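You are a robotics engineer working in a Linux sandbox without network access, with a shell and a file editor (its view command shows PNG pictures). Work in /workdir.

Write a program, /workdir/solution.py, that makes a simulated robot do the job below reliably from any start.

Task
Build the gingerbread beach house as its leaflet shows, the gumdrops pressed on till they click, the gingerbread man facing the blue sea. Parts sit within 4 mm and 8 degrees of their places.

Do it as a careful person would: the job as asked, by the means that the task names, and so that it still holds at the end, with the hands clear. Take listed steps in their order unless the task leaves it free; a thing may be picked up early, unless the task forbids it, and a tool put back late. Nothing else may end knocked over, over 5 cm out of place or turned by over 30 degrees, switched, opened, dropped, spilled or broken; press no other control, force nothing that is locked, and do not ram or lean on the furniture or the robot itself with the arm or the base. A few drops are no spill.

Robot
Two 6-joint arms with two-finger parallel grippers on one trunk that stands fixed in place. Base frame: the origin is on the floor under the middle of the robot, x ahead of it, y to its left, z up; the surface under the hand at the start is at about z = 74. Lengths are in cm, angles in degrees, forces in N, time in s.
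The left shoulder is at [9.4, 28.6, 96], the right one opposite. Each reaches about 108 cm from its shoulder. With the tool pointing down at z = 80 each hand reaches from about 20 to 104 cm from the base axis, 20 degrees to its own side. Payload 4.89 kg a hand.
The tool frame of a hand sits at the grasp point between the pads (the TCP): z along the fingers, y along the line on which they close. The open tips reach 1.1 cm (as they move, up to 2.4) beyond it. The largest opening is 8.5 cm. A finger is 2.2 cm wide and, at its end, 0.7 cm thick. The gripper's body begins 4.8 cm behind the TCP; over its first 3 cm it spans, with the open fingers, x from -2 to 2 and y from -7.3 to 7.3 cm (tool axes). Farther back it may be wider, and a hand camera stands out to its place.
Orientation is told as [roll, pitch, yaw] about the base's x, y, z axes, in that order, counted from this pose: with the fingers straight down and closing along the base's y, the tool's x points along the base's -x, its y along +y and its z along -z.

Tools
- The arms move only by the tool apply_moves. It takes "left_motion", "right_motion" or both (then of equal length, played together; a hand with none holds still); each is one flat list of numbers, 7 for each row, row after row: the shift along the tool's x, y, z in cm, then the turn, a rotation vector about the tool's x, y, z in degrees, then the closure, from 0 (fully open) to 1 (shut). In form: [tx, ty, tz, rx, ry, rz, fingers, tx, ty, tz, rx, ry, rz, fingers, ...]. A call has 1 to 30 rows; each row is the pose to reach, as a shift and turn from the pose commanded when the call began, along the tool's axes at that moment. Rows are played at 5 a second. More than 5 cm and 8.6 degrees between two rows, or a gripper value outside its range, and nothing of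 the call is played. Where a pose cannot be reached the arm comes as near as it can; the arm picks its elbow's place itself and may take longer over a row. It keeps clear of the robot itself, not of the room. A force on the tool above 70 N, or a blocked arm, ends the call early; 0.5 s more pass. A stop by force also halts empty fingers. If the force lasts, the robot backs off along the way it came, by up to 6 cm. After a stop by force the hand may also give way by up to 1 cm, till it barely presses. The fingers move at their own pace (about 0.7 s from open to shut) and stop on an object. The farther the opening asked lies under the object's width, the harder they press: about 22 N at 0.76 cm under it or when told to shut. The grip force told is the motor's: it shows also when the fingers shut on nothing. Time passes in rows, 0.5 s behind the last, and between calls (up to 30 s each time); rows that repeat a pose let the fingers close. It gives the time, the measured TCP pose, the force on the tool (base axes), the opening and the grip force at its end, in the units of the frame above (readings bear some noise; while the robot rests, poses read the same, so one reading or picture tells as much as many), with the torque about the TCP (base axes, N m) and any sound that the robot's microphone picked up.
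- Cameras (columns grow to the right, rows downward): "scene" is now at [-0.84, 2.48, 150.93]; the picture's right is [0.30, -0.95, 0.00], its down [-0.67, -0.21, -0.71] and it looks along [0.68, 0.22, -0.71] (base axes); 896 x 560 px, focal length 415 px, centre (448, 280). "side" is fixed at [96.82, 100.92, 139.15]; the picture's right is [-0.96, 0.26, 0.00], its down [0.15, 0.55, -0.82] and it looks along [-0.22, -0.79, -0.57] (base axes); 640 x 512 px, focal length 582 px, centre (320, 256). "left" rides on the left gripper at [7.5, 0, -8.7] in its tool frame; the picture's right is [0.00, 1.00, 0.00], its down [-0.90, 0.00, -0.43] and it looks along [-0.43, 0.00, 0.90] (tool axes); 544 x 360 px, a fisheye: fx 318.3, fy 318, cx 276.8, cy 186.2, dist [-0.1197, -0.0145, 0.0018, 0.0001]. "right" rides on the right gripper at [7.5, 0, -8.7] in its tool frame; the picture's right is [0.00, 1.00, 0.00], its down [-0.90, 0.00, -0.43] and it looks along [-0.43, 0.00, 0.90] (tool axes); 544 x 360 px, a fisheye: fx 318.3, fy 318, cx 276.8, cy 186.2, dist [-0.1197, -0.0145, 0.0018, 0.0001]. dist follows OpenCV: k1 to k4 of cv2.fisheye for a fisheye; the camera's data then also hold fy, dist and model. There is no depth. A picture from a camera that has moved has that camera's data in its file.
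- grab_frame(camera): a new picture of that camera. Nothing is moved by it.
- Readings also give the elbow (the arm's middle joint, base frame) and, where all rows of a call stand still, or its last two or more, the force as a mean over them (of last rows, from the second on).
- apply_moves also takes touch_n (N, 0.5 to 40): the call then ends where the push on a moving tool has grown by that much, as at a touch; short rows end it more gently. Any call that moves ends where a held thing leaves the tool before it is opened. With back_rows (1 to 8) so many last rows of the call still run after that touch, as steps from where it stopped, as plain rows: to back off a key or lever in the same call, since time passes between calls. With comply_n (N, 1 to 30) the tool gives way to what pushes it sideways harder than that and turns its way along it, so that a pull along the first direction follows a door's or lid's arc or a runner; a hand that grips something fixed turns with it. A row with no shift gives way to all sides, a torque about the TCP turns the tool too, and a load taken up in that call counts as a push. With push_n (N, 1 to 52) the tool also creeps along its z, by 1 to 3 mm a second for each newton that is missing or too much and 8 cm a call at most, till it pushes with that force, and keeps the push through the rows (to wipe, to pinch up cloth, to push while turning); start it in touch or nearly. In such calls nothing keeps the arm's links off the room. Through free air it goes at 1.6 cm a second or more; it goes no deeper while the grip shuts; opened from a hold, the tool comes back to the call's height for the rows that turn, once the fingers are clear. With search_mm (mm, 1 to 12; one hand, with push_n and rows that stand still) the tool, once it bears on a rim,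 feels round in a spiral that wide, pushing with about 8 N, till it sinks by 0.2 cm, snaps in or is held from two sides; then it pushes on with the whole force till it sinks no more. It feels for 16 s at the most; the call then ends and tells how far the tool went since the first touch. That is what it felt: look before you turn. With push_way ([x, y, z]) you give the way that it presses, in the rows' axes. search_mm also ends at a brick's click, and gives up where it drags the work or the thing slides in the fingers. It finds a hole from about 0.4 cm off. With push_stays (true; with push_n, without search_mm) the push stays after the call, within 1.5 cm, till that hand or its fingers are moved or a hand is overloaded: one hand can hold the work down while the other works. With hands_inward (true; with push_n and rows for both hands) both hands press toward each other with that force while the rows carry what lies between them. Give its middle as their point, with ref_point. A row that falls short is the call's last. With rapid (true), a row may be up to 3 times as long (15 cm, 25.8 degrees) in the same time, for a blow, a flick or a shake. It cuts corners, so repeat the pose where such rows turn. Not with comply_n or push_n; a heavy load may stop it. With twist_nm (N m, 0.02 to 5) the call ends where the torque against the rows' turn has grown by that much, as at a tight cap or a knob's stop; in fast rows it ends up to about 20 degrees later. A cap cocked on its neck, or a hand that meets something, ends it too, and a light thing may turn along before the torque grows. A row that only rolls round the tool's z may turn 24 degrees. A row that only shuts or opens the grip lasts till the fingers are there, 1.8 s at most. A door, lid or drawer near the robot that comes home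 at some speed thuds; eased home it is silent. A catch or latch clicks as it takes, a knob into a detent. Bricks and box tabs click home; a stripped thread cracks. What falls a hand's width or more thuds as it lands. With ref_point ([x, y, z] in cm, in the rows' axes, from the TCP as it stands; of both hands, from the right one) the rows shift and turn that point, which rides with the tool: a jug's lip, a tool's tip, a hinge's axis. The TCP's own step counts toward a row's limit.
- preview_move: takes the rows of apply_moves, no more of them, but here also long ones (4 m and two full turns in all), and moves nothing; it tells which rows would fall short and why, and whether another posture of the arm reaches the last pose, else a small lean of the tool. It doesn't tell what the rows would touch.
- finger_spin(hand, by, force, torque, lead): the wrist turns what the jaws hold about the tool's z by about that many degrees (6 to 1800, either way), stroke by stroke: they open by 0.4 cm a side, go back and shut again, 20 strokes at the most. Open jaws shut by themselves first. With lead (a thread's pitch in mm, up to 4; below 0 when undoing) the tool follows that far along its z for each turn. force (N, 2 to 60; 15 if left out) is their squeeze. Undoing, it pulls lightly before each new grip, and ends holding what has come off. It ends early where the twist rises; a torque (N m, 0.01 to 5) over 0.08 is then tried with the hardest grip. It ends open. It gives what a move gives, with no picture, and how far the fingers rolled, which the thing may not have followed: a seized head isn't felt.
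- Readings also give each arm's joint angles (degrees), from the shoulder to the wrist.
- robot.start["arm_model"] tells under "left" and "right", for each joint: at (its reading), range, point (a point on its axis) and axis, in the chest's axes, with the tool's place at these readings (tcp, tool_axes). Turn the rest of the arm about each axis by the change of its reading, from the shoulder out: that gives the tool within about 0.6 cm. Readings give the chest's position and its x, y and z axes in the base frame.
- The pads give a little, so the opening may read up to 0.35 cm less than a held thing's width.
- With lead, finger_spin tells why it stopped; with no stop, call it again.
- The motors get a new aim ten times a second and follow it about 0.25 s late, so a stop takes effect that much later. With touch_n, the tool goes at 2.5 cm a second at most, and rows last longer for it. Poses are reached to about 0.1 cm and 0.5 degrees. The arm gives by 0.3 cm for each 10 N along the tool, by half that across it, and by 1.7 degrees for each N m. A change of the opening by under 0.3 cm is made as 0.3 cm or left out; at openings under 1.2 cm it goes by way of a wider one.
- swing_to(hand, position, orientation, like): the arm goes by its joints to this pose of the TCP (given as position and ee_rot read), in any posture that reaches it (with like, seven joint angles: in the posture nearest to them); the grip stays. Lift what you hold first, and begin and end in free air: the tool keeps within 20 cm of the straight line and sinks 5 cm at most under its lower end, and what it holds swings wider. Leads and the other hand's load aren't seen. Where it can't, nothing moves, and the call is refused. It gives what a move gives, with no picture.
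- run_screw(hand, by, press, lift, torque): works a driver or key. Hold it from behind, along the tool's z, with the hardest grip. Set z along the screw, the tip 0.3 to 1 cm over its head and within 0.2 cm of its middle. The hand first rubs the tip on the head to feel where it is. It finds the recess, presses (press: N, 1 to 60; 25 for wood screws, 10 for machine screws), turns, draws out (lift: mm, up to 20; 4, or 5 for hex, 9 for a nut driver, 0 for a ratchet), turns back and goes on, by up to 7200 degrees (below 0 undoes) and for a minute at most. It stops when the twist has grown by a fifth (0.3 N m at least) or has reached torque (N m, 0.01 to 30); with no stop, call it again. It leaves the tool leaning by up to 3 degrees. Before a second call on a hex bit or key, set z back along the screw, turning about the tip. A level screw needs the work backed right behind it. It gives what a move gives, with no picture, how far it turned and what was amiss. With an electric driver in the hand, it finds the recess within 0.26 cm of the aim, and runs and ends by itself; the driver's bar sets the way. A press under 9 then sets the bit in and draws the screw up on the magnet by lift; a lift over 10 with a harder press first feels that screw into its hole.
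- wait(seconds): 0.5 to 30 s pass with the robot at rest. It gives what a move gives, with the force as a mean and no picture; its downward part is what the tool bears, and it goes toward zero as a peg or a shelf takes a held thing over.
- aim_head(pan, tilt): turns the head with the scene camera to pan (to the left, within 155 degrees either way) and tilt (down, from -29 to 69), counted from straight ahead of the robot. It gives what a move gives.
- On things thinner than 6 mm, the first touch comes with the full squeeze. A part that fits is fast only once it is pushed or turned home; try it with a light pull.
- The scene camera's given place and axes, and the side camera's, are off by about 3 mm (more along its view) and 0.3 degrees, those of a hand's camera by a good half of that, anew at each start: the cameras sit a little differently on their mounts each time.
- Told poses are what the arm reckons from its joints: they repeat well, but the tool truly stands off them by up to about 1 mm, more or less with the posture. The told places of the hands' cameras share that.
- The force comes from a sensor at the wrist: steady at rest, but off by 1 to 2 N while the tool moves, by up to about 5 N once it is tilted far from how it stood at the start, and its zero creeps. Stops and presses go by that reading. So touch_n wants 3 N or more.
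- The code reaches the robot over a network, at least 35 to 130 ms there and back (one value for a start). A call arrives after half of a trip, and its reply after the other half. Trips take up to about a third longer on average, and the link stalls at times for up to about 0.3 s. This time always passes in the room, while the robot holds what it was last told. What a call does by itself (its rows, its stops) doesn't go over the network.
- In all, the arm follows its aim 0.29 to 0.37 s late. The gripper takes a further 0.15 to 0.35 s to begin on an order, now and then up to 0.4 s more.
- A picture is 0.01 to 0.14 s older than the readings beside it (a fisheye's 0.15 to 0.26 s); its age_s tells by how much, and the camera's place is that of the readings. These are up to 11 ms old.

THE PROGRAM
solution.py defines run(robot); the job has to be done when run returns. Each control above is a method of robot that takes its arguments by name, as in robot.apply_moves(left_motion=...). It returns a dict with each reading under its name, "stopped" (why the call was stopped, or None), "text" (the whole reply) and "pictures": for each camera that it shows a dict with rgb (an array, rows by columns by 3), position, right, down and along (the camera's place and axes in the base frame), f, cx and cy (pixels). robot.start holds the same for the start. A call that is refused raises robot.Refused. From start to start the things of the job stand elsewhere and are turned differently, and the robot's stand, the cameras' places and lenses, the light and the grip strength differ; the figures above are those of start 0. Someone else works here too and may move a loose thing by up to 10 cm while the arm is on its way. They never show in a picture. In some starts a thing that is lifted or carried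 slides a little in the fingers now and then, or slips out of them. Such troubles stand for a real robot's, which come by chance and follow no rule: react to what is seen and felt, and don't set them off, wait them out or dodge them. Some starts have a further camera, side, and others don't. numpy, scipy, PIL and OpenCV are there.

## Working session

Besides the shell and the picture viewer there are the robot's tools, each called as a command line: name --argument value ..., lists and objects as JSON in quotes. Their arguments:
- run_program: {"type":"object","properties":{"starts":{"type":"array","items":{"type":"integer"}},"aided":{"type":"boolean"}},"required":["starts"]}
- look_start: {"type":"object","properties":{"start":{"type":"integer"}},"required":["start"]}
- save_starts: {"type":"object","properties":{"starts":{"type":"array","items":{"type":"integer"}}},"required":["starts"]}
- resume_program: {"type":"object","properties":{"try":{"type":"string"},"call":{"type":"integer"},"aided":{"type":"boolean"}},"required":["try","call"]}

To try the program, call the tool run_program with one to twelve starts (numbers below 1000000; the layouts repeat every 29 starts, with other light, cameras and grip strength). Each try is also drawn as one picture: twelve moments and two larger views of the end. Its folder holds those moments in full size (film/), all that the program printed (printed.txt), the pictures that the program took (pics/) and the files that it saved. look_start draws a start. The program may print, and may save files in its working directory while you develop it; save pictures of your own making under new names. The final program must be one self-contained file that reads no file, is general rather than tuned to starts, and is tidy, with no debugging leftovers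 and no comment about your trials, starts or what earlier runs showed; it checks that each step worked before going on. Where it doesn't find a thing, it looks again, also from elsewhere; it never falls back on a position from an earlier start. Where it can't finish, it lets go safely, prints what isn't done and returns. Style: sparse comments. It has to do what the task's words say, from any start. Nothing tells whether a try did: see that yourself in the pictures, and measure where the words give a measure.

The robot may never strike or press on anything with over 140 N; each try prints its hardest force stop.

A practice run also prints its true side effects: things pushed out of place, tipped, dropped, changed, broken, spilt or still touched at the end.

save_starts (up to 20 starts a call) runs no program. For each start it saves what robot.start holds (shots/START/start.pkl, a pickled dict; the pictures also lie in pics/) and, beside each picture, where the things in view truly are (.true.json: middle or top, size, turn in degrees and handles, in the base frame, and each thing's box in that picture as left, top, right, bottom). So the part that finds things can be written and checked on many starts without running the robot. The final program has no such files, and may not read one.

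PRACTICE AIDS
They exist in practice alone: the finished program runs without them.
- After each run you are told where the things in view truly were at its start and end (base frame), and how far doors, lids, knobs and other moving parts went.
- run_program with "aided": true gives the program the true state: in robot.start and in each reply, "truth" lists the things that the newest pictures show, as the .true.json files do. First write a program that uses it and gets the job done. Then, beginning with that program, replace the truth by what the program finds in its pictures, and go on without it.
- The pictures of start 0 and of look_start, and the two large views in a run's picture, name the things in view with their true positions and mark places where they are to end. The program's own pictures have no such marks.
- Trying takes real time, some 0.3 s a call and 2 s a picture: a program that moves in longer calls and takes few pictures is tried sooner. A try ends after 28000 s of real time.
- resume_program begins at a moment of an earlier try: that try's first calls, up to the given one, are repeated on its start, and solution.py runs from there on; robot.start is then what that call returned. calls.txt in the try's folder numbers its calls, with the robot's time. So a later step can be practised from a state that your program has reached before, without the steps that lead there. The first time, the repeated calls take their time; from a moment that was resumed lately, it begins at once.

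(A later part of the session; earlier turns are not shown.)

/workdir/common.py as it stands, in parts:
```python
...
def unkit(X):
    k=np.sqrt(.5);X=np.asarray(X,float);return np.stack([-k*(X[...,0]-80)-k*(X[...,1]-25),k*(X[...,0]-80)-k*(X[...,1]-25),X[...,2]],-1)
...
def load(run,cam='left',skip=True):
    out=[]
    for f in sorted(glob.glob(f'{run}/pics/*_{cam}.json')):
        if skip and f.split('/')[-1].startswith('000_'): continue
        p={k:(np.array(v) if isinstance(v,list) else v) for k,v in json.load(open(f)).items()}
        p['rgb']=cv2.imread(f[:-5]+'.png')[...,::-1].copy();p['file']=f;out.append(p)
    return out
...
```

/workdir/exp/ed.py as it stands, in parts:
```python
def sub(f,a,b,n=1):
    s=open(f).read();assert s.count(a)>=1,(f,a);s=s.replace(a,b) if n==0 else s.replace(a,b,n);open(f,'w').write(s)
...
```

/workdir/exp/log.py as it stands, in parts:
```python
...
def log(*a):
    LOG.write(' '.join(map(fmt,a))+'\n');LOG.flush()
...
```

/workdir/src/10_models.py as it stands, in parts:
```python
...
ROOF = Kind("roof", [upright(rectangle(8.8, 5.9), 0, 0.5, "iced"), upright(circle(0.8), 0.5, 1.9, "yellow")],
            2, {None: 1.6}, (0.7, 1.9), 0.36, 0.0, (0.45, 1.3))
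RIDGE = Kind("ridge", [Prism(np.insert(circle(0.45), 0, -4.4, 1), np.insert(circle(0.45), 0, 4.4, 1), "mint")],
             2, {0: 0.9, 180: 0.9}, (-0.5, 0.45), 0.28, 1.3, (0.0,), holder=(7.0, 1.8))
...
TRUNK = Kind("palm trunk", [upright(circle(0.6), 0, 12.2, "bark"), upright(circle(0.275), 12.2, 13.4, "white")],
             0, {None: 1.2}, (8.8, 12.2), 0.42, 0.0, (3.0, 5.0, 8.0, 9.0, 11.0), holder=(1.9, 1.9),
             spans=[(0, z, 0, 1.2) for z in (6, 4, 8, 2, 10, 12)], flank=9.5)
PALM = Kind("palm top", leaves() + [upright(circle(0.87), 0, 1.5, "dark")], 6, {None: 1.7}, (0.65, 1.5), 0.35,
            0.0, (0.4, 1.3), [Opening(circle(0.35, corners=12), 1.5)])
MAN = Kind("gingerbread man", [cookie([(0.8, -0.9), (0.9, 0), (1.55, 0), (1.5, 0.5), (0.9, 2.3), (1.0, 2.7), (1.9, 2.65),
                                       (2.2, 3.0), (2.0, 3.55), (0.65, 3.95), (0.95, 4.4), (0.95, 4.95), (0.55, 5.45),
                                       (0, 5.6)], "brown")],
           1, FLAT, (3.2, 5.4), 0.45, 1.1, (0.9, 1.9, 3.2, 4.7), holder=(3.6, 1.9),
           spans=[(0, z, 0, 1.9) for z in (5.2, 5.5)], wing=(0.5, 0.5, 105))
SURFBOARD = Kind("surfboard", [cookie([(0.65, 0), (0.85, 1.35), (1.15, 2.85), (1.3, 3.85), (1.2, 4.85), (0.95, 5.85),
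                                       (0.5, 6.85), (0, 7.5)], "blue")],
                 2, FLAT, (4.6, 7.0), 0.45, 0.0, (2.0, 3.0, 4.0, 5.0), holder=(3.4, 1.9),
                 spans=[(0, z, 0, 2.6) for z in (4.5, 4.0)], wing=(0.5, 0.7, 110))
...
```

```bash
cd /workdir && cat src/60_build.py
```

```text
# ---------------------------------------------------------------- building

PECKS = [(0, 0), (0.13, 0), (-0.13, 0), (0.07, 0.12), (-0.07, -0.12), (-0.07, 0.12), (0.07, -0.12), (0.26, 0), (-0.26, 0),
         (0.2, 0.13), (-0.2, -0.13), (-0.2, 0.13), (0.2, -0.13), (0, 0.24), (0, -0.24), (0.4, 0), (-0.4, 0)]


class Builder(Workshop):
    """Carries the leaflet's steps out."""

    def base_of(self, step):
        return next((part for part in self.parts if part.kind is step.base and part.step), None)

    def frame_of(self, step):
        """The board's frame as the part that carries this step tells it."""
        base = self.base_of(step)
        if base is None:
            return self.board
        if base.kind is DECK:
            told = base.pose @ inverse(base.step.place)
            return frame((*told[:2, 3], self.board[2, 3]), heading(self.board) + (heading(told) - heading(self.board) + 90) % 180 - 90)
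        top = (0, 0, base.kind.top)
        return shifted(self.board, (apply(base.pose, top) - apply(self.board @ base.step.place, top)) * [1, 1, 0])

    # ---- planning

    def plan(self, part, places, rim, extra=()):
        """The best (cost, grasp, place) for taking a part to one of the places."""
        here = self.site(part, [part.middle()], part.sunk + 0.5)
        there = self.site(part, [place[:3, 3] for place in places], rim + 1.2)
        for snug in (False, True):
            best = best_grasp([*grasps(part.kind, part.pose, snug), *extra], part.kind.cloud, part.pose, places, here, there)
            if best[0] < 6:
                break
        return best

    def free_places(self, part, pose):
        """Roomy places on the mat, within easy reach, for a part that lies as in pose."""
        kind = part.kind
        rest = kind.rests()[0 if pose[2, 2] > 0.6 else -1]
        if pose[2, 2] <= 0.6:
            rest = rest @ frame(yaw=np.degrees(np.arctan2(pose[2, 0], pose[2, 1])))
        tree = cKDTree(self.things(part)[:, :2])
        outline = kind.cloud[::len(kind.cloud) // 60 + 1]
        grid = itertools.product(*(np.arange(lo, hi, 2.5) for lo, hi in zip(self.mat.min(0), self.mat.max(0))))
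        rated = []
        for spot in (spot for spot in grid if outside_by(self.mat, np.array(spot)) < -2):
            for yaw in range(0, 360, 30):
                place = frame((*spot, self.ground), yaw) @ rest
                points = apply(place, outline)
                room = min(tree.query(points[:, :2])[0].min(), 2 - outside_by(self.mat, points).max(), max(4.0, 0.7 * kind.top))
                far = np.linalg.norm(place[:2, 3] - SHOULDER[:2])
                if room > 0.8:
                    rated.append((max(far - 80, 0) / 8 + np.linalg.norm(place[:2, 3] - pose[:2, 3]) / 25 - room, place))
        places = [place for _, place in sorted(rated, key=lambda entry: entry[0])[:200]]
        if kind.flank and places:
            site = self.site(part, [place[:3, 3] for place in places], 0.5)
            places.sort(key=lambda place: all(site.cost(place @ grasp.pose, grasp.opening) > 4 for grasp in grasps(kind, place)))
        return places[:36]

    # ---- handling

    def look_again(self, part, hover):
        """Goes to hover over a part, measures it closely and checks that it is still there."""
        kind = part.kind
        first = self.look_from(self.beside(hover))
        self.travel(hover)
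        views = self.unblocked([first, self.snap()], part)
        level = leaning(part.pose) < 2
        pose, share = refine(kind.shapes, part.pose, views, freedom((0.3, 0.3, 0.1), (0.2, 0.2, 2) if level else 3),
                             0.35, frame(part.middle()), part.floor)
        log('relook', share, agreement(kind, pose, views[-1], part.floor), part.share, pose[:3, 3] - part.pose[:3, 3], rotation_vector(pose @ inverse(part.pose)))
        if min(share, agreement(kind, pose, views[-1], part.floor)) < 0.68 * part.share:
            part.lost = True
            raise Setback(f"the {kind.name} is not where it was")
        if share > 0.45:
            part.pose = pose

    def reach_for(self, part, grasp):
        """Brings the open fingers round a part."""
        hand, kind = self.hand, part.kind
        over = height_along(part.pose @ grasp.pose, grasp.width, part.cloud())
        hand.opening = max(grasp.opening, 3.5)
        self.look_again(part, within_reach(backed(part.pose @ grasp.pose, over + 3)))
        goal, hand.opening = part.pose @ grasp.pose, grasp.opening
        self.go(between(hand.pose, backed(goal, over + 0.8), 1.5) + [backed(goal, over + 0.8)])
        hand.follow([backed(goal, by) for by in np.arange(over + 0.3, 0, -0.5)] + [goal] * 2, touch_n=5)
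        log('at grasp', (goal - hand.pose)[:3, 3])
        self.grasp = grasp
        if difference(hand.pose, goal)[0] > 0.35:
            part.lost = True
            self.snags.append(goal)
            raise Setback(f"the fingers did not get round the {kind.name}")

    def fetch(self, part, grasp):
        """Grips a part and lifts it clear."""
        hand, kind = self.hand, part.kind
        self.reach_for(part, grasp)
        hand.grip(max(grasp.width - kind.squeeze, 0))
        if not (hand.holds() and abs(hand.width - grasp.width + 0.08) < 0.3) or hand.stopped:
            part.lost = True
            self.snags.append(hand.pose)
            raise Setback(f"the fingers missed the {kind.name}")
        self.held, self.in_hand = part, inverse(hand.pose) @ part.pose
        self.in_hand[1, 3] = inverse(grasp.pose)[1, 3]
        log.watch = kind.name
        self.dismiss_helper()
        top = shifted(hand.pose, (part.sunk + 0.5) * UP)
        part.floor, part.sunk, clear = 0.0, 0.0, within_reach(backed(top, BACK))
        self.go(between(hand.pose, top, 0.6) + between(top, clear, 1.5))

    def hand_over(self, slanted):
        """Passes the held cookie to the right hand, which then holds it upright for a new grip."""
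        part, helper = self.held, self.helper
        x, z, tilt = part.kind.wing
        wing = tool((x, 0, z), 0, tilt) @ frame((0, 0, -tip_depth(0.6)))
        self.travel(slanted @ inverse(self.in_hand))
        helper.opening, self.passed = 2.4, part
        helper.move(backed(MEETING @ SLANT @ wing, 9), rest=1)
        if helper.move(MEETING @ SLANT @ wing, step=0.6, rest=2, touch_n=5):
            helper.grip(0.15)
        if not helper.holds():
            self.dismiss_helper()
            raise Setback(f"the right hand missed the {part.kind.name}")
        self.release(slanted, 0.0, 0.0)
        self.go(between(self.hand.pose, backed(self.hand.pose, 10), 3))
        helper.move(MEETING @ wing, rest=1)
        part.pose, part.share = MEETING @ inverse(MEETING @ SLANT) @ slanted, 0.3
        if not helper.holds():
            part.lost = True
            self.dismiss_helper()
            raise Setback(f"the {part.kind.name} left the right hand")

    def dismiss_helper(self):
        if self.passed:
            self.helper.grip(2.4)
            self.helper.move(backed(self.helper.pose, 9), step=1.5)
            self.helper.move(tool(RIGHT_ASIDE, 0))
            self.passed = None

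    def hover_over(self, place, rim):
        """Carries the held part over its place; a flat one is measured anew in the fingers."""
        kind = self.held.kind
        self.travel(within_reach(backed(shifted(place @ inverse(self.in_hand), (rim + 1.2) * UP), BACK)))
        view = self.snap()
        if kind.girth > 2:
            carried = view.told @ inverse(self.mount)
            pose, share = refine(kind.shapes, carried @ self.in_hand, [view], freedom((0.3, 0.08, 0.3), (0.7, 3, 0.7)),
                                 0.6, carried @ frame((0, 0, 2)), squash=0.03)
            slid, turned = difference(carried @ self.in_hand, pose)
            log('in hand', share, (inverse(carried) @ pose - self.in_hand)[:3, 3], rotation_vector(inverse(carried) @ pose @ inverse(self.in_hand)))
            if share > 0.6 and (slid > 0.25 or turned > 2):
                self.in_hand = inverse(carried) @ pose
        return view

    def turn_true(self, place):
        """Turns the held part on its pin by as much as it has twisted in the fingers."""
        pose, share = refine(self.held.kind.shapes, place, [self.snap()], freedom(0.1, (1, 1, 8)), 0.7)
        error = rotation_vector(inverse(pose) @ place)[2]
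        log('twisted', share, error)
        if share > 0.5 and abs(error) > 2:
            self.go(between(self.hand.pose, place @ frame(yaw=error) @ inverse(place) @ self.hand.pose, 1.0))

    def lower(self, place, rim):
        """Feels the held part down into its place; gives how far short it stopped, or None on the rim."""
        hand, kind = self.hand, self.held.kind
        seat = place @ inverse(self.in_hand)
        ahead = unit(np.cross(seat[:3, 1], UP))
        entered, slid = min(rim, 2.4) - 0.45, 0.0

        def short():
            self.check_hold()
            return hand.pose[2, 3] - seat[2, 3] - slid

        def sink(along, across, start, end=-0.4):
            offset, raised = along * ahead + across * np.cross(UP, ahead), shifted(hand.pose, (start - short()) * UP)
            rise = between(hand.pose, raised, 0.4) + [raised] if start > short() else []
            heights = np.linspace(start + slid, end, max(int((start + slid - end) / 0.2), 0) + 2)
            hand.follow(rise + [shifted(seat, offset + height * UP) for height in heights], touch_n=4)
            log('short', (along, across), short(), (hand.pose - seat)[:2, 3])

        def coax():
            if short() > min(entered, 0.3):
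                hand.push_down(6, rows=10, comply_n=1.5)
                log('short', 'pushed', short(), (hand.pose - seat)[:2, 3])

        arrived = hand.follow(between(hand.pose, shifted(seat, (rim + 1.2) * UP), 0.5), touch_n=6)
        sink(0, 0, short() + (-0.2 if arrived else 0.6), rim + 0.3)
        if not hand.stopped:
            sink(0, 0, short(), 0.0 if kind is RIDGE and not rim else -0.4)
        if short() > rim + 2.2:
            return None
        # The grip narrows the deck, so that it may drop over its pins only when let go.
        if not rim or kind is DECK:
            return short()
        coax()
        if short() > entered and kind is not WALL:
            # The face beside the hole tells how far the part has slid down in the fingers.
            sink(0, 0.5, short() + rim + 0.4)
            slid = max(short() - rim, 0)
            self.in_hand = inverse(shifted(seat, slid * UP)) @ place
        deepest = np.inf
        for along, across in PECKS:
            if short() > entered:
                sink(along, across, max(short(), rim) + 0.4)
                if short() < deepest - 0.12:
                    coax()
                deepest = min(deepest, short())
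        return short() if short() <= entered else None

    def let_go(self, part):
        hand = self.hand
        clear = backed(hand.pose, height_along(hand.pose, hand.width, part.cloud()) + 3)
        hand.grip(self.grasp.opening)
        self.go([within_reach(pose) for pose in between(hand.pose, clear, 1.2) + [clear] * 2])

    def release(self, place, floor, sunk):
        part, self.held = self.held, None
        part.pose, part.floor, part.sunk = place, floor, sunk
        log.watch = None
        self.let_go(part)

    def put_aside(self):
        """Puts the held part back in its holder or down on the mat."""
        part = self.held
        pose = self.hand.pose @ self.in_hand
        for places, rim in (([] if part.home is None else [part.home @ turn for turn in turns(part.kind)], HOLDER),
                            (self.free_places(part, pose), 0)):
            if places:
                site = self.site(part, [place[:3, 3] for place in places], rim + 1.2)
                cost, place = min(((site.cost(place @ inverse(self.in_hand), self.grasp.opening), place) for place in places),
                                  key=lambda entry: entry[0])
                if cost < np.inf and self.set_down(place, rim):
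                    return
        raise Trouble(f"there is no place to put the {part.kind.name} down")

    def set_down(self, place, rim):
        self.hover_over(place, rim)
        if self.lower(place, rim) is None:
            self.go(between(self.hand.pose, within_reach(shifted(self.hand.pose, 2 * UP)), 0.5))
            return False
        self.release(place, self.as_packed(self.held.kind)[1] if rim else 0.0, rim)
        return True

    def press(self, part, high, forces):
        """Presses on a part's top with the shut fingers, harder till it clicks; gives how high it then stands."""
        hand = self.hand
        top, rise = apply(part.pose, (0, 0, part.kind.top)), max(high, 0.5) + 1.2
        site = self.site(part, [top], rise)
        poses = [tool(top, yaw, tilt) @ frame((0, 0, -tip_depth(0))) for yaw in range(-180, 180, 15) for tilt in TILTS[:7]]
        goal = min(poses, key=lambda pose: site.cost(pose, 0.0) + np.linalg.norm(tool_angles(pose) - tool_angles(hand.pose)) / 90)
        hand.opening = 0.0
        self.travel(shifted(goal, rise * UP))
        touched = not hand.move(shifted(goal, -0.5 * UP), step=0.25, rest=1, touch_n=4)
        for force in forces:
            if touched and "snap" not in hand.heard:
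                hand.push_down(force)
        high = hand.pose[2, 3] - goal[2, 3]
        log('pressed', high, hand.heard)
        self.go([within_reach(shifted(hand.pose, up * UP)) for up in (0.5, 1.2, 2.5)])
        hand.opening = 3.5
        self.go([within_reach(shifted(hand.pose, 1.5 * UP))] * 4)
        return high

    def drag(self, deck):
        """Draws the deck nearer, where no square grip reaches its handle; tells whether it could."""
        hand, site = self.hand, self.site(deck, [deck.middle()], 0.5)
        inward = np.degrees(np.arctan2(*(SHOULDER - deck.middle())[1::-1]))
        tree, cloud = cKDTree(self.things(deck)[:, :2]), deck.cloud()[::5]
        shifts = [frame(yaw=inward + turn)[:3, 0] * length for length in (4.5, 3) for turn in (0, 15, -15, 30, -30, 45, -45)]
        for shift in (shift for shift in shifts if tree.query((cloud + shift)[:, :2])[0].min() > 1.5):
            cost, grasp, place = best_grasp(corner_grasps(), DECK.cloud, deck.pose, [shifted(deck.pose, shift)], site, site)
            if grasp is not None:
                log('\nSTEP drag', cost, tool_angles(deck.pose @ grasp.pose), grasp.width, shift)
                self.reach_for(deck, grasp)
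                for opening in np.arange(grasp.width - 0.3, 1.1, -0.32):
                    if hand.squeeze < 5:
                        hand.grip(opening)
                hand.move(shifted(hand.pose, shift), step=0.4, rest=1, touch_n=8)
                deck.pose, deck.lost = place, True
                self.let_go(deck)
                return True
        return False

    def sits(self, part, place, views):
        """Fits a part where it was left; tells whether the views show it in its place."""
        kind, centre, views = part.kind, frame(part.middle()), self.unblocked(views, part)
        pose, part.share = refine(kind.shapes, part.pose, views, freedom(0.4, (3, 3, 3 if kind.symmetry else 0)), 0.5, centre, part.floor)
        held_still = refine(kind.shapes, place, views, freedom(0.03, 0.4), 0.2, centre, part.floor)[1]
        off = apply(pose, kind.middle) - apply(place, kind.middle)
        log('placed', part.share, off @ self.board[:3, :3], rotation_vector(pose @ inverse(place)) @ self.board[:3, :3], held_still)
        slack = 0.42 if kind in (DECK, GABLE, WALL) else min(0.28 + 0.05 * self.misfits[kind], 0.42)
        fits = np.hypot(*off[:2]) < slack and abs(off[2]) < 0.42 and difference(place, pose)[1] < 6 and part.share > 0.45
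        if not fits and held_still > max(0.82 * part.share, 0.42):
            pose, fits = place, True
        if part.share > 0.6:
            part.pose = pose
        return fits

    def inspect(self, part, place, views):
        """Checks that a part sits in its place, from more sides where the views leave doubt."""
        if self.sits(part, place, views):
            return
        yaw = tool_angles(self.hand.pose)[0]
        if self.sits(part, place, views + [self.look_at(part.middle(), (yaw + turn + 180) % 360 - 180, 22) for turn in (70, -70)]):
            return
        part.lost = part.share <= 0.6
        if not part.lost or self.search(part.kind, part):
            self.misfits[part.kind] += 1
            raise Setback(f"the {part.kind.name} does not sit in its place")
        part.lost = False
        print(f"The {part.kind.name} cannot be made out in its place, nor anywhere else.")

    # ---- the steps

    def choose(self, step):
        """The free part that is easiest to bring to the step's place, with its plan."""
        missing = [(part.kind, part) for part in self.parts if part.lost and part is not self.passed]
        if not any(part.kind is step.kind and not part.step for part in self.parts):
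            missing.append((step.kind, None))
        for kind, part in missing:
            if not self.search(kind, part):
                raise Trouble(f"the {kind.name} is nowhere to be seen")
        places = [shifted(self.frame_of(step) @ step.place, step.drop * UP) @ turn for turn in turns(step.kind)]
        plans = [(part, self.plan(part, places, step.rim)) for part in self.parts if part.kind is step.kind and not part.step]
        return min(plans, key=lambda entry: entry[1][0])

    def rearrange(self, part):
        """Brings a part to where it is easier to take; tells whether a grasp for that was found."""
        kind, lying = part.kind, lying_grasps(part.kind, part.pose)
        passing = bool(lying and kind.wing)
        if passing:
            tries = [([MEETING @ SLANT @ frame(yaw=yaw) for yaw in (0, 180)], 0)]
        else:
            away = part.home is not None and difference(part.home, part.pose)[0] > 1
            tries = [([part.home @ turn for turn in turns(kind) + [frame(yaw=180)]] if away else [], HOLDER),
                     (self.free_places(part, part.pose), 0)]
        for places, rim in tries:
            _, grasp, place = self.plan(part, places, rim, lying) if places else (0, None, None)
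            if grasp is not None:
                log('\nSTEP rearrange', kind.name, unkit(part.middle()), unkit(place[:3, 3]), tool_angles(part.pose @ grasp.pose), tool_angles(place @ grasp.pose), grasp.drawback)
                self.fetch(part, grasp)
                if passing:
                    self.hand_over(place)
                elif not self.set_down(place, rim):
                    raise Setback(f"the {kind.name} could not be put down")
                return True
        return False

    def make_room(self, part):
        """Sets a neighbour aside that keeps the hand from a part; tells whether there was one."""
        options = grasps(part.kind, part.pose, True) + lying_grasps(part.kind, part.pose)
        for other in sorted(self.parts, key=lambda other: np.linalg.norm(other.middle() - part.middle()))[1:5]:
            if not other.step and other.kind.rests()[0][2, 2] > 0.6:
                other.lost = True
                site = self.site(part, [part.middle()], part.sunk + 0.5)
                other.lost = False
                if any(site.cost(part.pose @ grasp.pose, grasp.opening) < np.inf for grasp in options) and self.rearrange(other):
                    return True
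        return False

    def attempt(self, step):
        """Tries a step once; tells whether it is done."""
        kind = step.kind
        for ridge in (part for part in self.parts if part.kind is RIDGE and kind is ROOF and not part.lost):
            if ridge.pose[2, 3] > self.ground + APEX:
                ridge.step = None
                if self.rearrange(ridge):
                    return False
        part, (cost, grasp, place) = self.choose(step)
        if cost > 9 and kind is DECK and part.pose[2, 3] < self.ground + 0.5 and self.drag(part):
            return False
        if grasp is None:
            if self.rearrange(part) or self.make_room(part):
                return False
            raise Trouble(f"the {kind.name} cannot be gripped where it lies")
        log('\nSTEP', kind.name, cost, unkit(part.pose[:3, 3]), tool_angles(part.pose @ grasp.pose), tool_angles(place @ grasp.pose), grasp.drawback)
        self.fetch(part, grasp)
        self.hand.heard = ""
        view = self.hover_over(place, step.rim)
        if step.base is BOARD:
            board, share = refine(BOARD.openings, self.board, [view], freedom((0.05, 0.05, 0), (0, 0, 0.1)), 0.25, frame(place[:3, 3]))
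            log('board again', share, (board @ inverse(self.board) @ place - place)[:3, 3])
            if share > 0.4:
                place = board @ inverse(self.board) @ place
        short = self.lower(place, step.rim)
        if short is None:
            raise Setback(f"the {kind.name} did not go into its place")
        if kind is PALM:
            self.turn_true(place)
        place, short = shifted(place, -step.drop * UP), short + step.drop
        self.release(place, self.board[2, 3] + FLOOR * (step.base is DECK) - 0.01, step.rim)
        if kind in (RED_DROP, GREEN_DROP):
            short = self.press(part, short, (12, 18, 26, 36, 48))
        elif step.rim and short > 0.3:
            short = self.press(part, short, (6,))
        if step.rim and short > 0.4:
            part.pose = shifted(place, short * UP)
        if "snap" not in self.hand.heard or kind not in (RED_DROP, GREEN_DROP):
            self.inspect(part, place, [self.snap(), self.look_from(self.beside(self.hand.pose))])
        part.step, part.place = step, place
        return True

    def recover(self):
        """Frees the hand after a setback."""
        hand = self.hand
        if self.held:
            hand.move(within_reach(shifted(hand.pose, 2 * UP)), step=0.5, touch_n=8)
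            self.check_hold()
            self.put_aside()
        else:
            hand.grip(max(hand.opening, hand.width + SPARE))
            hand.move(within_reach(backed(hand.pose, 4)), step=1.0)

    def carry_out(self, step):
        upset = False
        for _ in range(10):
            try:
                if upset:
                    self.recover()
                upset = False
                if self.attempt(step):
                    return
            except Setback as why:
                print(f"Trying again: {why}.")
                log('SETBACK', why)
                upset = True
        raise Trouble(f"the {step.kind.name} would not go into its place")

    def open_steps(self):
        return [step for step in STEPS if not any(part.step is step for part in self.parts)]

    def review(self):
        """Looks the finished work over; a loose part that has left its place counts as not done."""
        self.hand.opening = FULL_OPENING
        views = [self.look_at(apply(self.board, spot), yaw, 27, tilt) for spot, yaw, tilt in (
            ((11, -2, 6), 60, 0), ((11, -2, 6), -20, 10), ((5, 0, 9), -45, 0), ((0, 0, 11), -45, -10), ((0, 0, 11), -120, 0))]
        for part in list(self.parts):
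            if part.kind in (ROOF, RIDGE, TRUNK, PALM, MAN, SURFBOARD):
                log('review', part.kind.name)
                try:
                    self.inspect(part, part.place, views)
                except Setback as why:
                    print(f"Trying again: {why}.")
                    log('SETBACK', why)
                    part.step = None

    def build(self):
        self.survey(self.find_board())
        for _ in range(3):
            if self.open_steps():
                while self.open_steps():
                    self.carry_out(self.open_steps()[0])
                self.review()

    def withdraw(self):
        """Puts down what the hand still holds and takes it away from the work."""
        hand, mishaps = self.hand, (Setback, Trouble, self.robot.Refused)
        with suppress(*mishaps):
            self.recover()
        with suppress(*mishaps):
            if self.held:
                hand.move(shifted(hand.pose, (self.ground - hand.pose[2, 3]) * UP), step=0.4, touch_n=4)
                self.release(hand.pose @ self.in_hand, 0.0, 0.0)
        with suppress(*mishaps):
            self.travel(tool(ASIDE, 0))
        with suppress(*mishaps):
            if self.passed:
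                self.helper.move(tool(MEETING[:3, 3], 0))
                self.helper.move(tool((*MEETING[:2, 3], self.ground), 0), step=0.5, touch_n=4)
                self.dismiss_helper()


def run(robot):
    builder = Builder(robot)
    try:
        builder.build()
    except (Setback, Trouble, robot.Refused) as why:
        print(f"Stopped: {why}.")
        log('TROUBLE', why)
    builder.withdraw()
    undone = [step.kind.name for step in builder.open_steps()]
    print(f"Not done: {', '.join(undone)}." if undone else "The beach house is built.")
```

```bash
cd /workdir && for f in exp/log.py exp/pick.py exp/drop.py exp/run1.py exp/t8.py exp/off.py exp/ed.py exp/r.sh exp/sum.sh exp/fake.py; do echo "### $f"; cat $f; done; ls runs | tail -20; df -h . | tail -1
```

```text
### exp/log.py
import time,traceback
LOG=open('log.txt','w')
def fmt(x):
    if isinstance(x,(list,tuple)) and x and all(isinstance(a,(float,np.floating)) for a in x): x=np.array(x)
    return str((np.round(x,2)+0.).tolist()).replace(' ','') if isinstance(x,(np.ndarray,np.floating,float)) else str(x)
def log(*a):
    LOG.write(' '.join(map(fmt,a))+'\n');LOG.flush()
log.watch=None
def kit(u,v,z):
    k=np.sqrt(.5);return np.array([80-k*u+k*v,25-k*u-k*v,z])
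def unkit(X):
    k=np.sqrt(.5);X=np.asarray(X,float);return np.stack([-k*(X[...,0]-80)-k*(X[...,1]-25),k*(X[...,0]-80)-k*(X[...,1]-25),X[...,2]],-1)
class Spy:
    def __init__(s,r):
        s.r=r;s.start=r.start;s.Refused=r.Refused;s.n=0;s.truth=r.start.get('truth',[]);s.t0=time.time();s.pics=0
    def __getattr__(s,k):
        def f(**kw):
            o=getattr(s.r,k)(**kw);s.n+=1
            T=o.get('truth') or []
            if T: s.truth=T
            if k=='grab_frame':
                s.pics+=1;log(f'  #{s.n} pic',kw['camera'],s.pics);return o
            side='right' if 'right_motion' in kw else 'left'
            rows=len(kw.get(side+'_motion',[]))//7;x=''
            if log.watch and T:
                roll,pitch,yaw=o[side+'_ee_rot'];P=frame(o[side+'_position'],yaw,pitch,roll)@DOWNWARD
                C=[t for t in T if log.watch.split()[-1] in t['name']]
                if C:
                    t=min(C,key=lambda t:np.linalg.norm(t['centre']-P[:3,3]));x=f"held {fmt(apply(inverse(P),t['centre']))} y{t['yaw']-round(yaw):.0f} t{t['tilt']}"
            st=o['stopped'] or ''
            st='TOUCH'+st.split()[3] if 'changed by as much' in st else st[:90]
            log(f'  #{s.n} t{o["clock"]:.0f}/{time.time()-s.t0:.0f}',side[0]*(side=='right')+str(rows),''.join(f'{a[0]}{b}' for a,b in kw.items() if 'motion' not in a and a!='push_way'),unkit(o[side+'_position']),'F',np.round(o.get(side+'_mean force',o[side+'_force']),1),'w',o[side+'_grip_width'],o[side+'_finger_force'],st,'HEARD '+str(o['heard']) if 'heard' in o else '',x)
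            return o
        return f
### exp/pick.py


PICK=lambda r:[int(r.integers(0,4)),int(r.integers(5,9)),int(r.integers(9,13)),16,18,19]
### exp/drop.py


# dev harness: lets chosen parts fall once per step
DROPS=None
_hover=Builder.hover_over
_state={'done':set(),'rng':None,'step':None}
def _hover_over(self,place,rim):
    st=_state['step']
    if st is not None and st not in _state['done'] and _state['want'](STEPS.index(st)) and self.held.kind is st.kind:
        _state['done'].add(st);rng=_state['rng']
        real=self.go
        def go(poses,**o):
            self.go=real
            k=int(rng.integers(0,len(poses)-2));hand=self.hand;keep=hand.opening
            rows=[]
            for i,p in enumerate(poses[max(k-20,0):k+4]):
                pass
            if k>20: hand.follow(poses[:k-20]);poses=poses[k-20:];k=20
            for i,p in enumerate(poses[:k+4]):
                s=inverse(hand.pose)@p
                rows+=[*map(float,s[:3,3]),*map(float,rotation_vector(s)),float(1-(keep if i<k else max(self.grasp.width+.45,1.25))/8.5)]
            hand.read(self.robot.apply_moves(left_motion=rows))
            hand.opening=max(self.grasp.width+.45,1.25)
            log('DROPPED',self.held.kind.name,k,len(poses),unkit(hand.pose[:3,3]))
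            self.robot.wait(seconds=1.5)
            self.robot.grab_frame(camera='scene')
            for t in self.robot.truth:
                if self.held.kind.name.split()[-1] in t['name']: log('  truth',t['name'],unkit(t['centre']),t['yaw'],t['tilt'])
            self.check_hold()
        self.go=go
    return _hover(self,place,rim)
Builder.hover_over=_hover_over
_carry=Builder.carry_out
def _carry_out(self,step):
    _state['step']=step
    try: _carry(self,step)
    except Trouble as why:
        log('TROUBLE',why)
        if step.kind in (STILT,DECK): raise
        with suppress(Setback,Trouble): self.recover()
        if self.held or self.passed: raise
        for p in list(self.parts):
            if p.lost: self.parts.remove(p)
        skip=[step]+[s for s in STEPS if (step.kind is GABLE and s.kind in (WALL,ROOF,RIDGE)) or (step.kind is ROOF and s.kind is RIDGE) or (step.kind is TRUNK and s.kind is PALM)]
        _state['skip']+=skip
Builder.carry_out=_carry_out
_open=Builder.open_steps
Builder.open_steps=lambda self:[s for s in _open(self) if s not in _state['skip']]
_run0=run
def run(robot):
    seed=int(robot.start['pictures']['scene']['rgb'].astype(np.int64).sum()%100003)
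    rng=_state['rng']=np.random.default_rng(seed);_state['skip']=[]
    chosen=set(PICK(rng));log('HARNESS',sorted(chosen))
    _state['want']=lambda i:i in chosen
    _run0(robot)
### exp/run1.py
_run=run
def run(robot):
    robot=Spy(robot)
    try: _run(robot)
    except Exception: log(traceback.format_exc());raise
    robot.grab_frame(camera='scene')
    for t in robot.truth: log('END',t['name'],unkit(t['centre'])-[-5.55,9.32,0],t['yaw'],t['tilt'])
### exp/t8.py
from off import *
import re
KIND={s.kind.name:s.kind for s in STEPS}
def loadrun(run):
    L=open(run+'/log.txt').read().split('\n');b=[l for l in L if l.startswith('board [')][0].split();B=frame(eval(b[1]),float(b[2]))
    V=[View(cm.pic(run,n)) for n in range(2,9)]
    X=apply(B,np.insert(np.mgrid[-3:3:0.5,-3:3:0.5].reshape(2,-1).T,2,0,1));bal=SAND/np.median([pick(w.rgb,w.project(X)) for w in V],axis=(0,1,2))
    for w in V: w.rgb*=bal;w.hide_fingers(w.told@inverse(MOUNT0),8.5)
    B,fix,_=calibrate(B,V)
    def view(n,width):
        w=View(cm.pic(run,n),bal);w.pose=w.told@fix;w.tool=w.told@inverse(MOUNT0);w.hide_fingers(w.tool,width);return w
    return L,B,view
def blocks(L): return ['STEP '+b for b in '\n'.join(L).split('\nSTEP ')[1:]]
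def pics(blk): return list(map(int,re.findall(r'pic left (\d+)',blk)))
### exp/off.py
import sys,pickle,glob,json,time;sys.path.insert(0,'/workdir')
import common as cm
from common import kit,unkit,load,tile,save
from sol import *
np.set_printoptions(suppress=True,linewidth=200)
MOUNT0=frame((7.51,0,-8.75));MOUNT0[:3,:3]=np.array([[0,1,0],[-.9026,0,-.4305],[-.4305,0,.9026]]).T
def truth(s):
    T={}
    for f in glob.glob(f'shots/{s%29}/pics/*.true.json'):
        for t in json.load(open(f))['things']: T[(t['name'],tuple(t['centre']))]=t
    return list(T.values())
def views(run,B,opening=8.5):
    P=load(run);V=[View(p) for p in P]
    X=apply(B,np.array([[x,y,0] for x in np.linspace(-3,3,7) for y in np.linspace(-3,3,7)]))
    ref=np.median(np.concatenate([pick(v.rgb,v.project(X))[:,0] for v in V[-7:]]),0)
    V=[View(p,SAND/ref) for p in P]
    for v in V: v.hide_fingers(v.told@inverse(MOUNT0),opening)
    return V
def draw(v,items,half=None,scale=3,reach=.2):
    im=np.clip(v.rgb,0,255).astype(np.uint8);im[v.usable==0]=im[v.usable==0]//2+30
    im=cv2.resize(im,None,fx=scale,fy=scale,interpolation=cv2.INTER_CUBIC)
    for shapes,T in items:
        X,m,s,w,bl=edge_offsets(v,shapes,T,reach)
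        if not len(X): continue
        for a,b,k,z in zip(v.project(X),v.project(X+m*s[:,None]),w,bl):
            cv2.circle(im,tuple(np.round((a+.5)*scale-.5).astype(int).tolist()),1,(255,0,255) if k>0 else (255,255,255) if z else (0,0,255),-1)
            if k>0: cv2.circle(im,tuple(np.round((b+.5)*scale-.5).astype(int).tolist()),1,(0,255,255),-1)
    if half:
        c=(v.project(items[0][1][:3,3]+[0,0,half[1]])+.5)*scale;im=cv2.getRectSubPix(im,(half[0]*2,half[0]*2),tuple(c.tolist()))
    return im
### exp/ed.py
def sub(f,a,b,n=1):
    s=open(f).read();assert s.count(a)>=1,(f,a);s=s.replace(a,b) if n==0 else s.replace(a,b,n);open(f,'w').write(s)
def span(f,a,b,new):
    s=open(f).read();i=s.index(a);j=s.index(b,i) if b else len(s);open(f,'w').write(s[:i]+new+s[j:])
G,M,MO,V,P,T,B=['src/'+n+'.py' for n in '00_geom 10_models 20_motion 30_vision 40_plan 50_task 60_build'.split()]
### exp/r.sh
#!/bin/bash
cd /workdir; f=$1; shift; PYTHONPATH=/workdir:/workdir/exp:$PYTHONPATH python3 exp/$f.py "$@"
### exp/sum.sh
#!/bin/bash
# one line per step
grep -E "^STEP|^short|^placed|^pressed|^in hand|^relook|^board again|SETBACK|TROUBLE|^refound|^twisted|Error" $1/log.txt | awk '/^STEP/{printf "\n%s %s:",substr($2,1,6),substr($3,1,5);next} /^short/{n=split($0,a," ");printf " s%s",a[n-1];next} /^relook/{printf " R%s/%s/%s",$2,$3,$4;next} /^board again/{next} /^placed/{printf " P%s%s",$2,$3;next} /^pressed/{printf " p%s%s",$2,$3;next} /^in hand/{printf " H%s%s%s",$3,$4,$5;next} {printf " | %s",$0}';echo
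### exp/fake.py
# survey + planner dry run on saved pictures
import sys,os;sys.path.insert(0,'/workdir');sys.path.insert(0,'/workdir/exp')
from t8 import *
import sol as S
def fmt(x):
    if isinstance(x,(list,tuple)) and x and all(isinstance(a,(float,np.floating)) for a in x): x=np.array(x)
    return str((np.round(x,2)+0.).tolist()).replace(' ','') if isinstance(x,(np.ndarray,np.floating,float)) else str(x)
def lg(*a):
    if os.environ.get('V') or a[0]=='icing': print(' '.join(map(fmt,a)))
S.log=lg;S.unkit=unkit
cal=pickle.load(open('exp/cal.pkl','rb'))
K={s.kind.name:s.kind for s in S.STEPS}
def builder(s,fresh=False):
    b=S.Builder.__new__(S.Builder);b.held=b.passed=None;b.snags=[]
    if s not in cal:
        run=sorted(r for r in glob.glob(f'runs/*_start{s}') if len(glob.glob(r+'/pics/*left.png'))>26 and open(r+'/log.txt').read().count('found deck'))[-1]
        L,B,view=loadrun(run);w=view(2,8.5);cal[s]=(B,inverse(w.told)@w.pose);pickle.dump(cal,open('exp/cal.pkl','wb'))
    b.board,fix=cal[s];b.ground=b.board[2,3]-1.6
    b.parts=[];b.fixed=[apply(b.board,BOARD.cloud)];f=f'exp/state{s}.pkl'
    if os.path.exists(f) and not fresh:
        P,b.fixed,b.mat,b.clutter=pickle.load(open(f,'rb'));b.parts=[S.Part(K[n],p,sh,fl) for n,p,sh,fl in P];return b
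    if s<128: V=views(f'runs/008_start{s}',b.board)
    else:
        run=sorted(r for r in glob.glob(f'runs/*_start{s}') if len(glob.glob(r+'/pics/*left.png'))>26 and open(r+'/log.txt').read().count('found deck'))[-1]
        L,B,view=loadrun(run);V=[view(n,8.5) for n in range(2,29)]
    for v in V: v.pose=v.told@fix
    c=b.board@frame((4,-9.3,0));c[2,3]=b.ground
    b.mat=Slices(V,c,84,48).mat(b.ground)
    sides=np.roll(b.mat,-1,0)-b.mat;L=np.linalg.norm(sides,axis=1);long=sides[L.argmax()]
    c=frame((*b.mat.mean(0),b.ground),np.degrees(np.arctan2(long[1],long[0])))
    if c[0,1]<0: c=c@frame(yaw=180)
    b.scan_mat=lambda v:(Slices(V,c,L.max()+14,L.min()+14),L.max(),L.min())
    b.survey(V)
    pickle.dump(([(p.kind.name,p.pose,p.share,p.floor) for p in b.parts],b.fixed,b.mat,b.clutter),open(f,'wb'));return b
if __name__=='__main__':
  for s in map(int,sys.argv[1:]):
    t=time.time();b=builder(s,os.environ.get('F'));out=[];print(s,'survey',round(time.time()-t),len(b.parts),'minshare',round(min(p.share for p in b.parts),2),[(p.kind.name[:5],round(leaning(p.pose))) for p in b.parts if leaning(p.pose)>3]);t=time.time()
    for st in S.STEPS:
        p,(cost,g,goal)=b.choose(st);kind=st.kind
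        if g is None:
            pl=b.free_places(p,p.pose);c2,g2,goal2=b.plan(p,pl,0,S.end_grasps(kind,p.pose))
            out.append(kind.name+f' NONE({c2:.1f})');goal=b.board@st.place
        else: out.append(f"{kind.name[:4]} {cost:.1f}{'*'*(g.drawback>0)} {np.round(tool_angles(p.pose@g.pose)[:2]).astype(int).tolist()}>{np.round(tool_angles(goal@g.pose)[:2]).astype(int).tolist()}".replace(', ',','))
        p.pose=goal;p.step=st
    print(s,len(b.clutter),round(time.time()-t),' | '.join(out))
016_start194
017_start187
018_start187
019_start190
020_start182
020_start186
020_start187
020_start189
020_start190
020_start191
020_start192
020_start193
021_start195
021_start196
021_start197
021_start198
021_start199
021_start200
021_start201
021_start202
/dev/vda        252G  4.1G   78G   5% /
```

```bash
cd /workdir && cp -r src src_v4 && PYTHONPATH=exp python3 - <<'E'
from ed import *
sub(B,"            if part.kind in (ROOF, RIDGE, TRUNK, PALM, MAN, SURFBOARD):\n                log('review'","            if part.step and part.kind in (ROOF, RIDGE, TRUNK, PALM, MAN, SURFBOARD):\n                log('review'")
E
grep -E "^found|^sightings" runs/021_start198/log.txt | head -40; cat common.py | head -60
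```

```text
sightings deck [(0.18, 0.62), (0.0, 0.05), (0.0, 0.07), (0.0, 0.09)]
found deck 0.62 [-23.01,12.15,75.05] -57.77 0.03
sightings roof [(0.35, 0.71), (0.26, 0.62), (0.01, 0.31), (0.01, 0.34), (0.02, 0.4)]
found roof 0.71 [-12.09,-9.42,74.93] -45.13 0.01
found roof 0.62 [-2.94,-9.44,74.94] -45.33 0.0
sightings palm top [(0.16, 0.61), (0.0, 0.03), (0.0, 0.06), (0.0, 0.04)]
found palm top 0.61 [18.18,12.57,74.91] -99.34 0.0
sightings gable [(0.27, 0.81), (0.21, 0.81), (0.01, 0.23), (0.01, 0.19), (0.0, 0.07)]
found gable 0.81 [-28.2,-3.83,76.02] -134.93 0.02
found gable 0.81 [-28.22,0.76,76.05] -134.95 0.0
sightings wall [(0.44, 0.87), (0.34, 0.86), (0.01, 0.16)]
found wall 0.87 [-28.23,-8.41,74.89] -134.8 0.01
found wall 0.86 [-28.23,-13.03,74.86] -135.01 0.0
sightings surfboard [(0.24, 0.75), (0.01, 0.21), (0.0, 0.16), (0.01, 0.28)]
found surfboard 0.75 [18.77,-5.84,74.98] -134.16 0.0
sightings palm trunk [(0.16, 0.71), (0.01, 0.25), (0.0, 0.14), (0.02, 0.34)]
found palm trunk 0.71 [28.78,2.35,74.88] -135.8 0.0
sightings gingerbread man [(0.25, 0.69), (0.01, 0.2), (0.0, 0.15)]
found gingerbread man 0.69 [27.49,-5.83,76.07] -135.07 0.0
sightings stilt [(0.53, 0.88), (0.43, 0.86), (0.39, 0.82), (0.43, 0.87), (0.01, 0.23), (0.02, 0.3), (0.0, 0.13)]
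found stilt 0.88 [15.78,-12.63,74.8] -134.95 0.0
found stilt 0.86 [20.56,-12.63,74.81] -134.97 0.0
found stilt 0.87 [25.37,-12.62,74.8] -134.94 0.0
found stilt 0.82 [30.18,-12.63,74.81] -134.94 0.0
sightings ridge [(0.25, 0.7), (0.04, 0.4), (0.04, 0.46), (0.02, 0.32)]
found ridge 0.7 [-19.49,-9.4,76.23] -44.94 0.0
sightings red gumdrop [(0.48, 0.77), (0.61, 0.92)]
found red gumdrop 0.92 [24.08,-0.03,74.96] -134.99 0.0
found red gumdrop 0.77 [-13.07,-18.83,74.74] -134.88 0.0
sightings green gumdrop [(0.4, 0.84), (0.4, 0.86)]
found green gumdrop 0.86 [22.67,-16.31,74.97] -134.9 0.0
found green gumdrop 0.84 [28.69,-2.52,74.96] -135.06 0.0
sightings stilt [(0.32, 0.71), (0.22, 0.71), (0.07, 0.43)]
sightings red gumdrop [(0.63, 0.88), (0.65, 0.92), (0.28, 0.92), (0.19, 0.92), (0.07, 0.77)]
sightings green gumdrop [(0.51, 0.8), (0.5, 0.8), (0.44, 0.8), (0.32, 0.74), (0.17, 0.58), (0.28, 0.79), (0.07, 0.46)]
sightings wall [(0.38, 0.81), (0.35, 0.81), (0.27, 0.81), (0.0, 0.0), (0.0, 0.0)]
sightings palm trunk [(0.01, 0.14), (0.01, 0.16), (0.0, 0.08), (0.0, 0.08), (0.12, 0.62), (0.0, 0.1), (0.0, 0.12), (0.0, 0.11), (0.02, 0.26), (0.01, 0.17), (0.03, 0.36), (0.04, 0.41), (0.0, 0.09), (0.01, 0.15), (0.05, 0.44)]
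sightings gingerbread man [(0.21, 0.6), (0.17, 0.6), (0.07, 0.43), (0.12, 0.6), (0.07, 0.48), (0.0, 0.0), (0.02, 0.26), (0.0, 0.1), (0.0, 0.0), (0.0, 0.0)]
sightings gingerbread man [(0.22, 0.62), (0.18, 0.62), (0.03, 0.29), (0.09, 0.48), (0.0, 0.0), (0.13, 0.61), (0.06, 0.45), (0.0, 0.0), (0.0, 0.0), (0.0, 0.0)]
sightings surfboard [(0.33, 0.7), (0.26, 0.67), (0.13, 0.49), (0.32, 0.77), (0.21, 0.67), (0.11, 0.48), (0.23, 0.77), (0.08, 0.47), (0.21, 0.77), (0.03, 0.31), (0.03, 0.29), (0.01, 0.21)]
import numpy as np, cv2, pickle, json, glob
def project(p,X):
    X=np.asarray(X,float)-np.asarray(p['position'])
    x=X@np.asarray(p['right']);y=X@np.asarray(p['down']);z=X@np.asarray(p['along'])
    if p.get('model')=='fisheye':
        r=np.hypot(x,y);t=np.arctan2(r,z);k=p['dist'];t2=t*t
        s=t*(1+t2*(k[0]+t2*(k[1]+t2*(k[2]+t2*k[3]))))/np.maximum(r,1e-9)
        return np.stack([p['f']*x*s+p['cx'],p['fy']*y*s+p['cy']],-1)
    return np.stack([p['f']*x/z+p['cx'],p['f']*y/z+p['cy']],-1)
def ortho(p,c,yaw,w,h,z,res):
    a=np.radians(yaw);u=np.array([np.cos(a),np.sin(a),0]);v=np.array([-np.sin(a),np.cos(a),0])
    i,j=np.meshgrid(np.arange(int(w*res)),np.arange(int(h*res)))
    X=np.array([c[0],c[1],z])+((i+.5)/res-w/2)[...,None]*u+(h/2-(j+.5)/res)[...,None]*v
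    m=project(p,X).astype(np.float32)
    return cv2.remap(p['rgb'],m[...,0],m[...,1],cv2.INTER_CUBIC)
def start(s): return pickle.load(open(f'shots/{s}/start.pkl','rb'))
def save(n,im): cv2.imwrite(n,im[...,::-1])
from scipy.spatial.transform import Rotation as Rot
R0=np.diag([-1.,1,-1])
def rot(v): return Rot.from_rotvec(np.asarray(v,float),degrees=True).as_matrix()
def rotvec(R): return Rot.from_matrix(R).as_rotvec(degrees=True)
def rz(a): return rot([0,0,a])
def tool(yaw,tilt=0): return rz(yaw)@rot([0,-tilt,0])@R0
def kit(u,v,z):
    k=np.sqrt(.5);return np.array([80-k*u+k*v,25-k*u-k*v,z])
def unkit(X):
    k=np.sqrt(.5);X=np.asarray(X,float);return np.stack([-k*(X[...,0]-80)-k*(X[...,1]-25),k*(X[...,0]-80)-k*(X[...,1]-25),X[...,2]],-1)
def camR(p):
    M=np.stack([p['right'],p['down'],p['along']],1);U,_,V=np.linalg.svd(M);return U@V
def plane(p,o,a,b,w,h,res):
    i,j=np.meshgrid(np.arange(int(w*res)),np.arange(int(h*res)))
    X=np.asarray(o,float)+((i+.5)/res-w/2)[...,None]*np.asarray(a)+(h/2-(j+.5)/res)[...,None]*np.asarray(b)
    m=project(p,X).astype(np.float32)
    return cv2.remap(np.ascontiguousarray(p['rgb']),m[...,0],m[...,1],cv2.INTER_CUBIC)
def grid(im,w,h,res,step=1.0):
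    im=im.copy();o=im.copy()
    for x in np.arange(-np.floor(w/2/step)*step,w/2,step):
        c=int(round((x+w/2)*res));cv2.line(o,(c,0),(c,im.shape[0]),(0,255,255),1);cv2.putText(im,f'{x:g}',(c+2,12),0,.4,(255,0,255),1)
    for y in np.arange(-np.floor(h/2/step)*step,h/2,step):
        c=int(round((h/2-y)*res));cv2.line(o,(0,c),(im.shape[1],c),(0,255,255),1);cv2.putText(im,f'{y:g}',(2,c-2),0,.4,(255,0,255),1)
    return cv2.addWeighted(im,.7,o,.3,0)
def corr(p,c):
    R=camR(p);q=dict(p);q['position']=p['position']+R@c[:3];R=R@rot(c[3:6]);q['right'],q['down'],q['along']=R.T;return q
U=kit(1,0,0)-kit(0,0,0);V=kit(0,1,0)-kit(0,0,0);Z=np.array([0,0,1.])
def load(run,cam='left',skip=True):
    out=[]
    for f in sorted(glob.glob(f'{run}/pics/*_{cam}.json')):
        if skip and f.split('/')[-1].startswith('000_'): continue
        p={k:(np.array(v) if isinstance(v,list) else v) for k,v in json.load(open(f)).items()}
        p['rgb']=cv2.imread(f[:-5]+'.png')[...,::-1].copy();p['file']=f;out.append(p)
    return out
def tile(ims,n):
    ims=list(ims);ims+=[np.zeros_like(ims[0])]*(-len(ims)%n)
    return np.vstack([np.hstack(ims[i:i+n]) for i in range(0,len(ims),n)])
def picfile(run,n):
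    f=[x for x in sorted(glob.glob(f'{run}/pics/*.png'),key=lambda x:int(x.split('/')[-1].split('_')[0])) if not x.split('/')[-1].startswith('000_')]
    return f[n-1]
def pic(run,n):
    f=picfile(run,n);p={k:(np.array(v) if isinstance(v,list) else v) for k,v in json.load(open(f[:-4]+'.json')).items()}
    p['rgb']=cv2.imread(f)[...,::-1].copy();p['file']=f;return p
```

```bash
cd /workdir && python3 - <<'E'
import json,glob,numpy as np
from common import unkit
# where do loose parts lie at the start, in all layouts? z of centre and tilt
rows=[]
for s in range(29):
    T={}
    for f in glob.glob(f'shots/{s}/pics/*.true.json'):
        for t in json.load(open(f))['things']: T[(t['name'],tuple(t['centre']))]=t
    for t in T.values():
        k=unkit(np.array(t['centre']))
        if 'gumdrop' in t['name'] or 'deck' in t['name'] or 'roof' in t['name'] or 'palm' in t['name']:
            if abs(k[1])>15.5 or abs(t.get('tilt',0))>3: print(s,t['name'],np.round(k,1),t.get('tilt'))
E
```

```text
4 gingerbread roof [-12.  -15.9  75.8] 0
6 gingerbread roof [ -8.  -20.7  75.8] 0
12 gingerbread roof [-11.5 -17.2  75.8] 16
```

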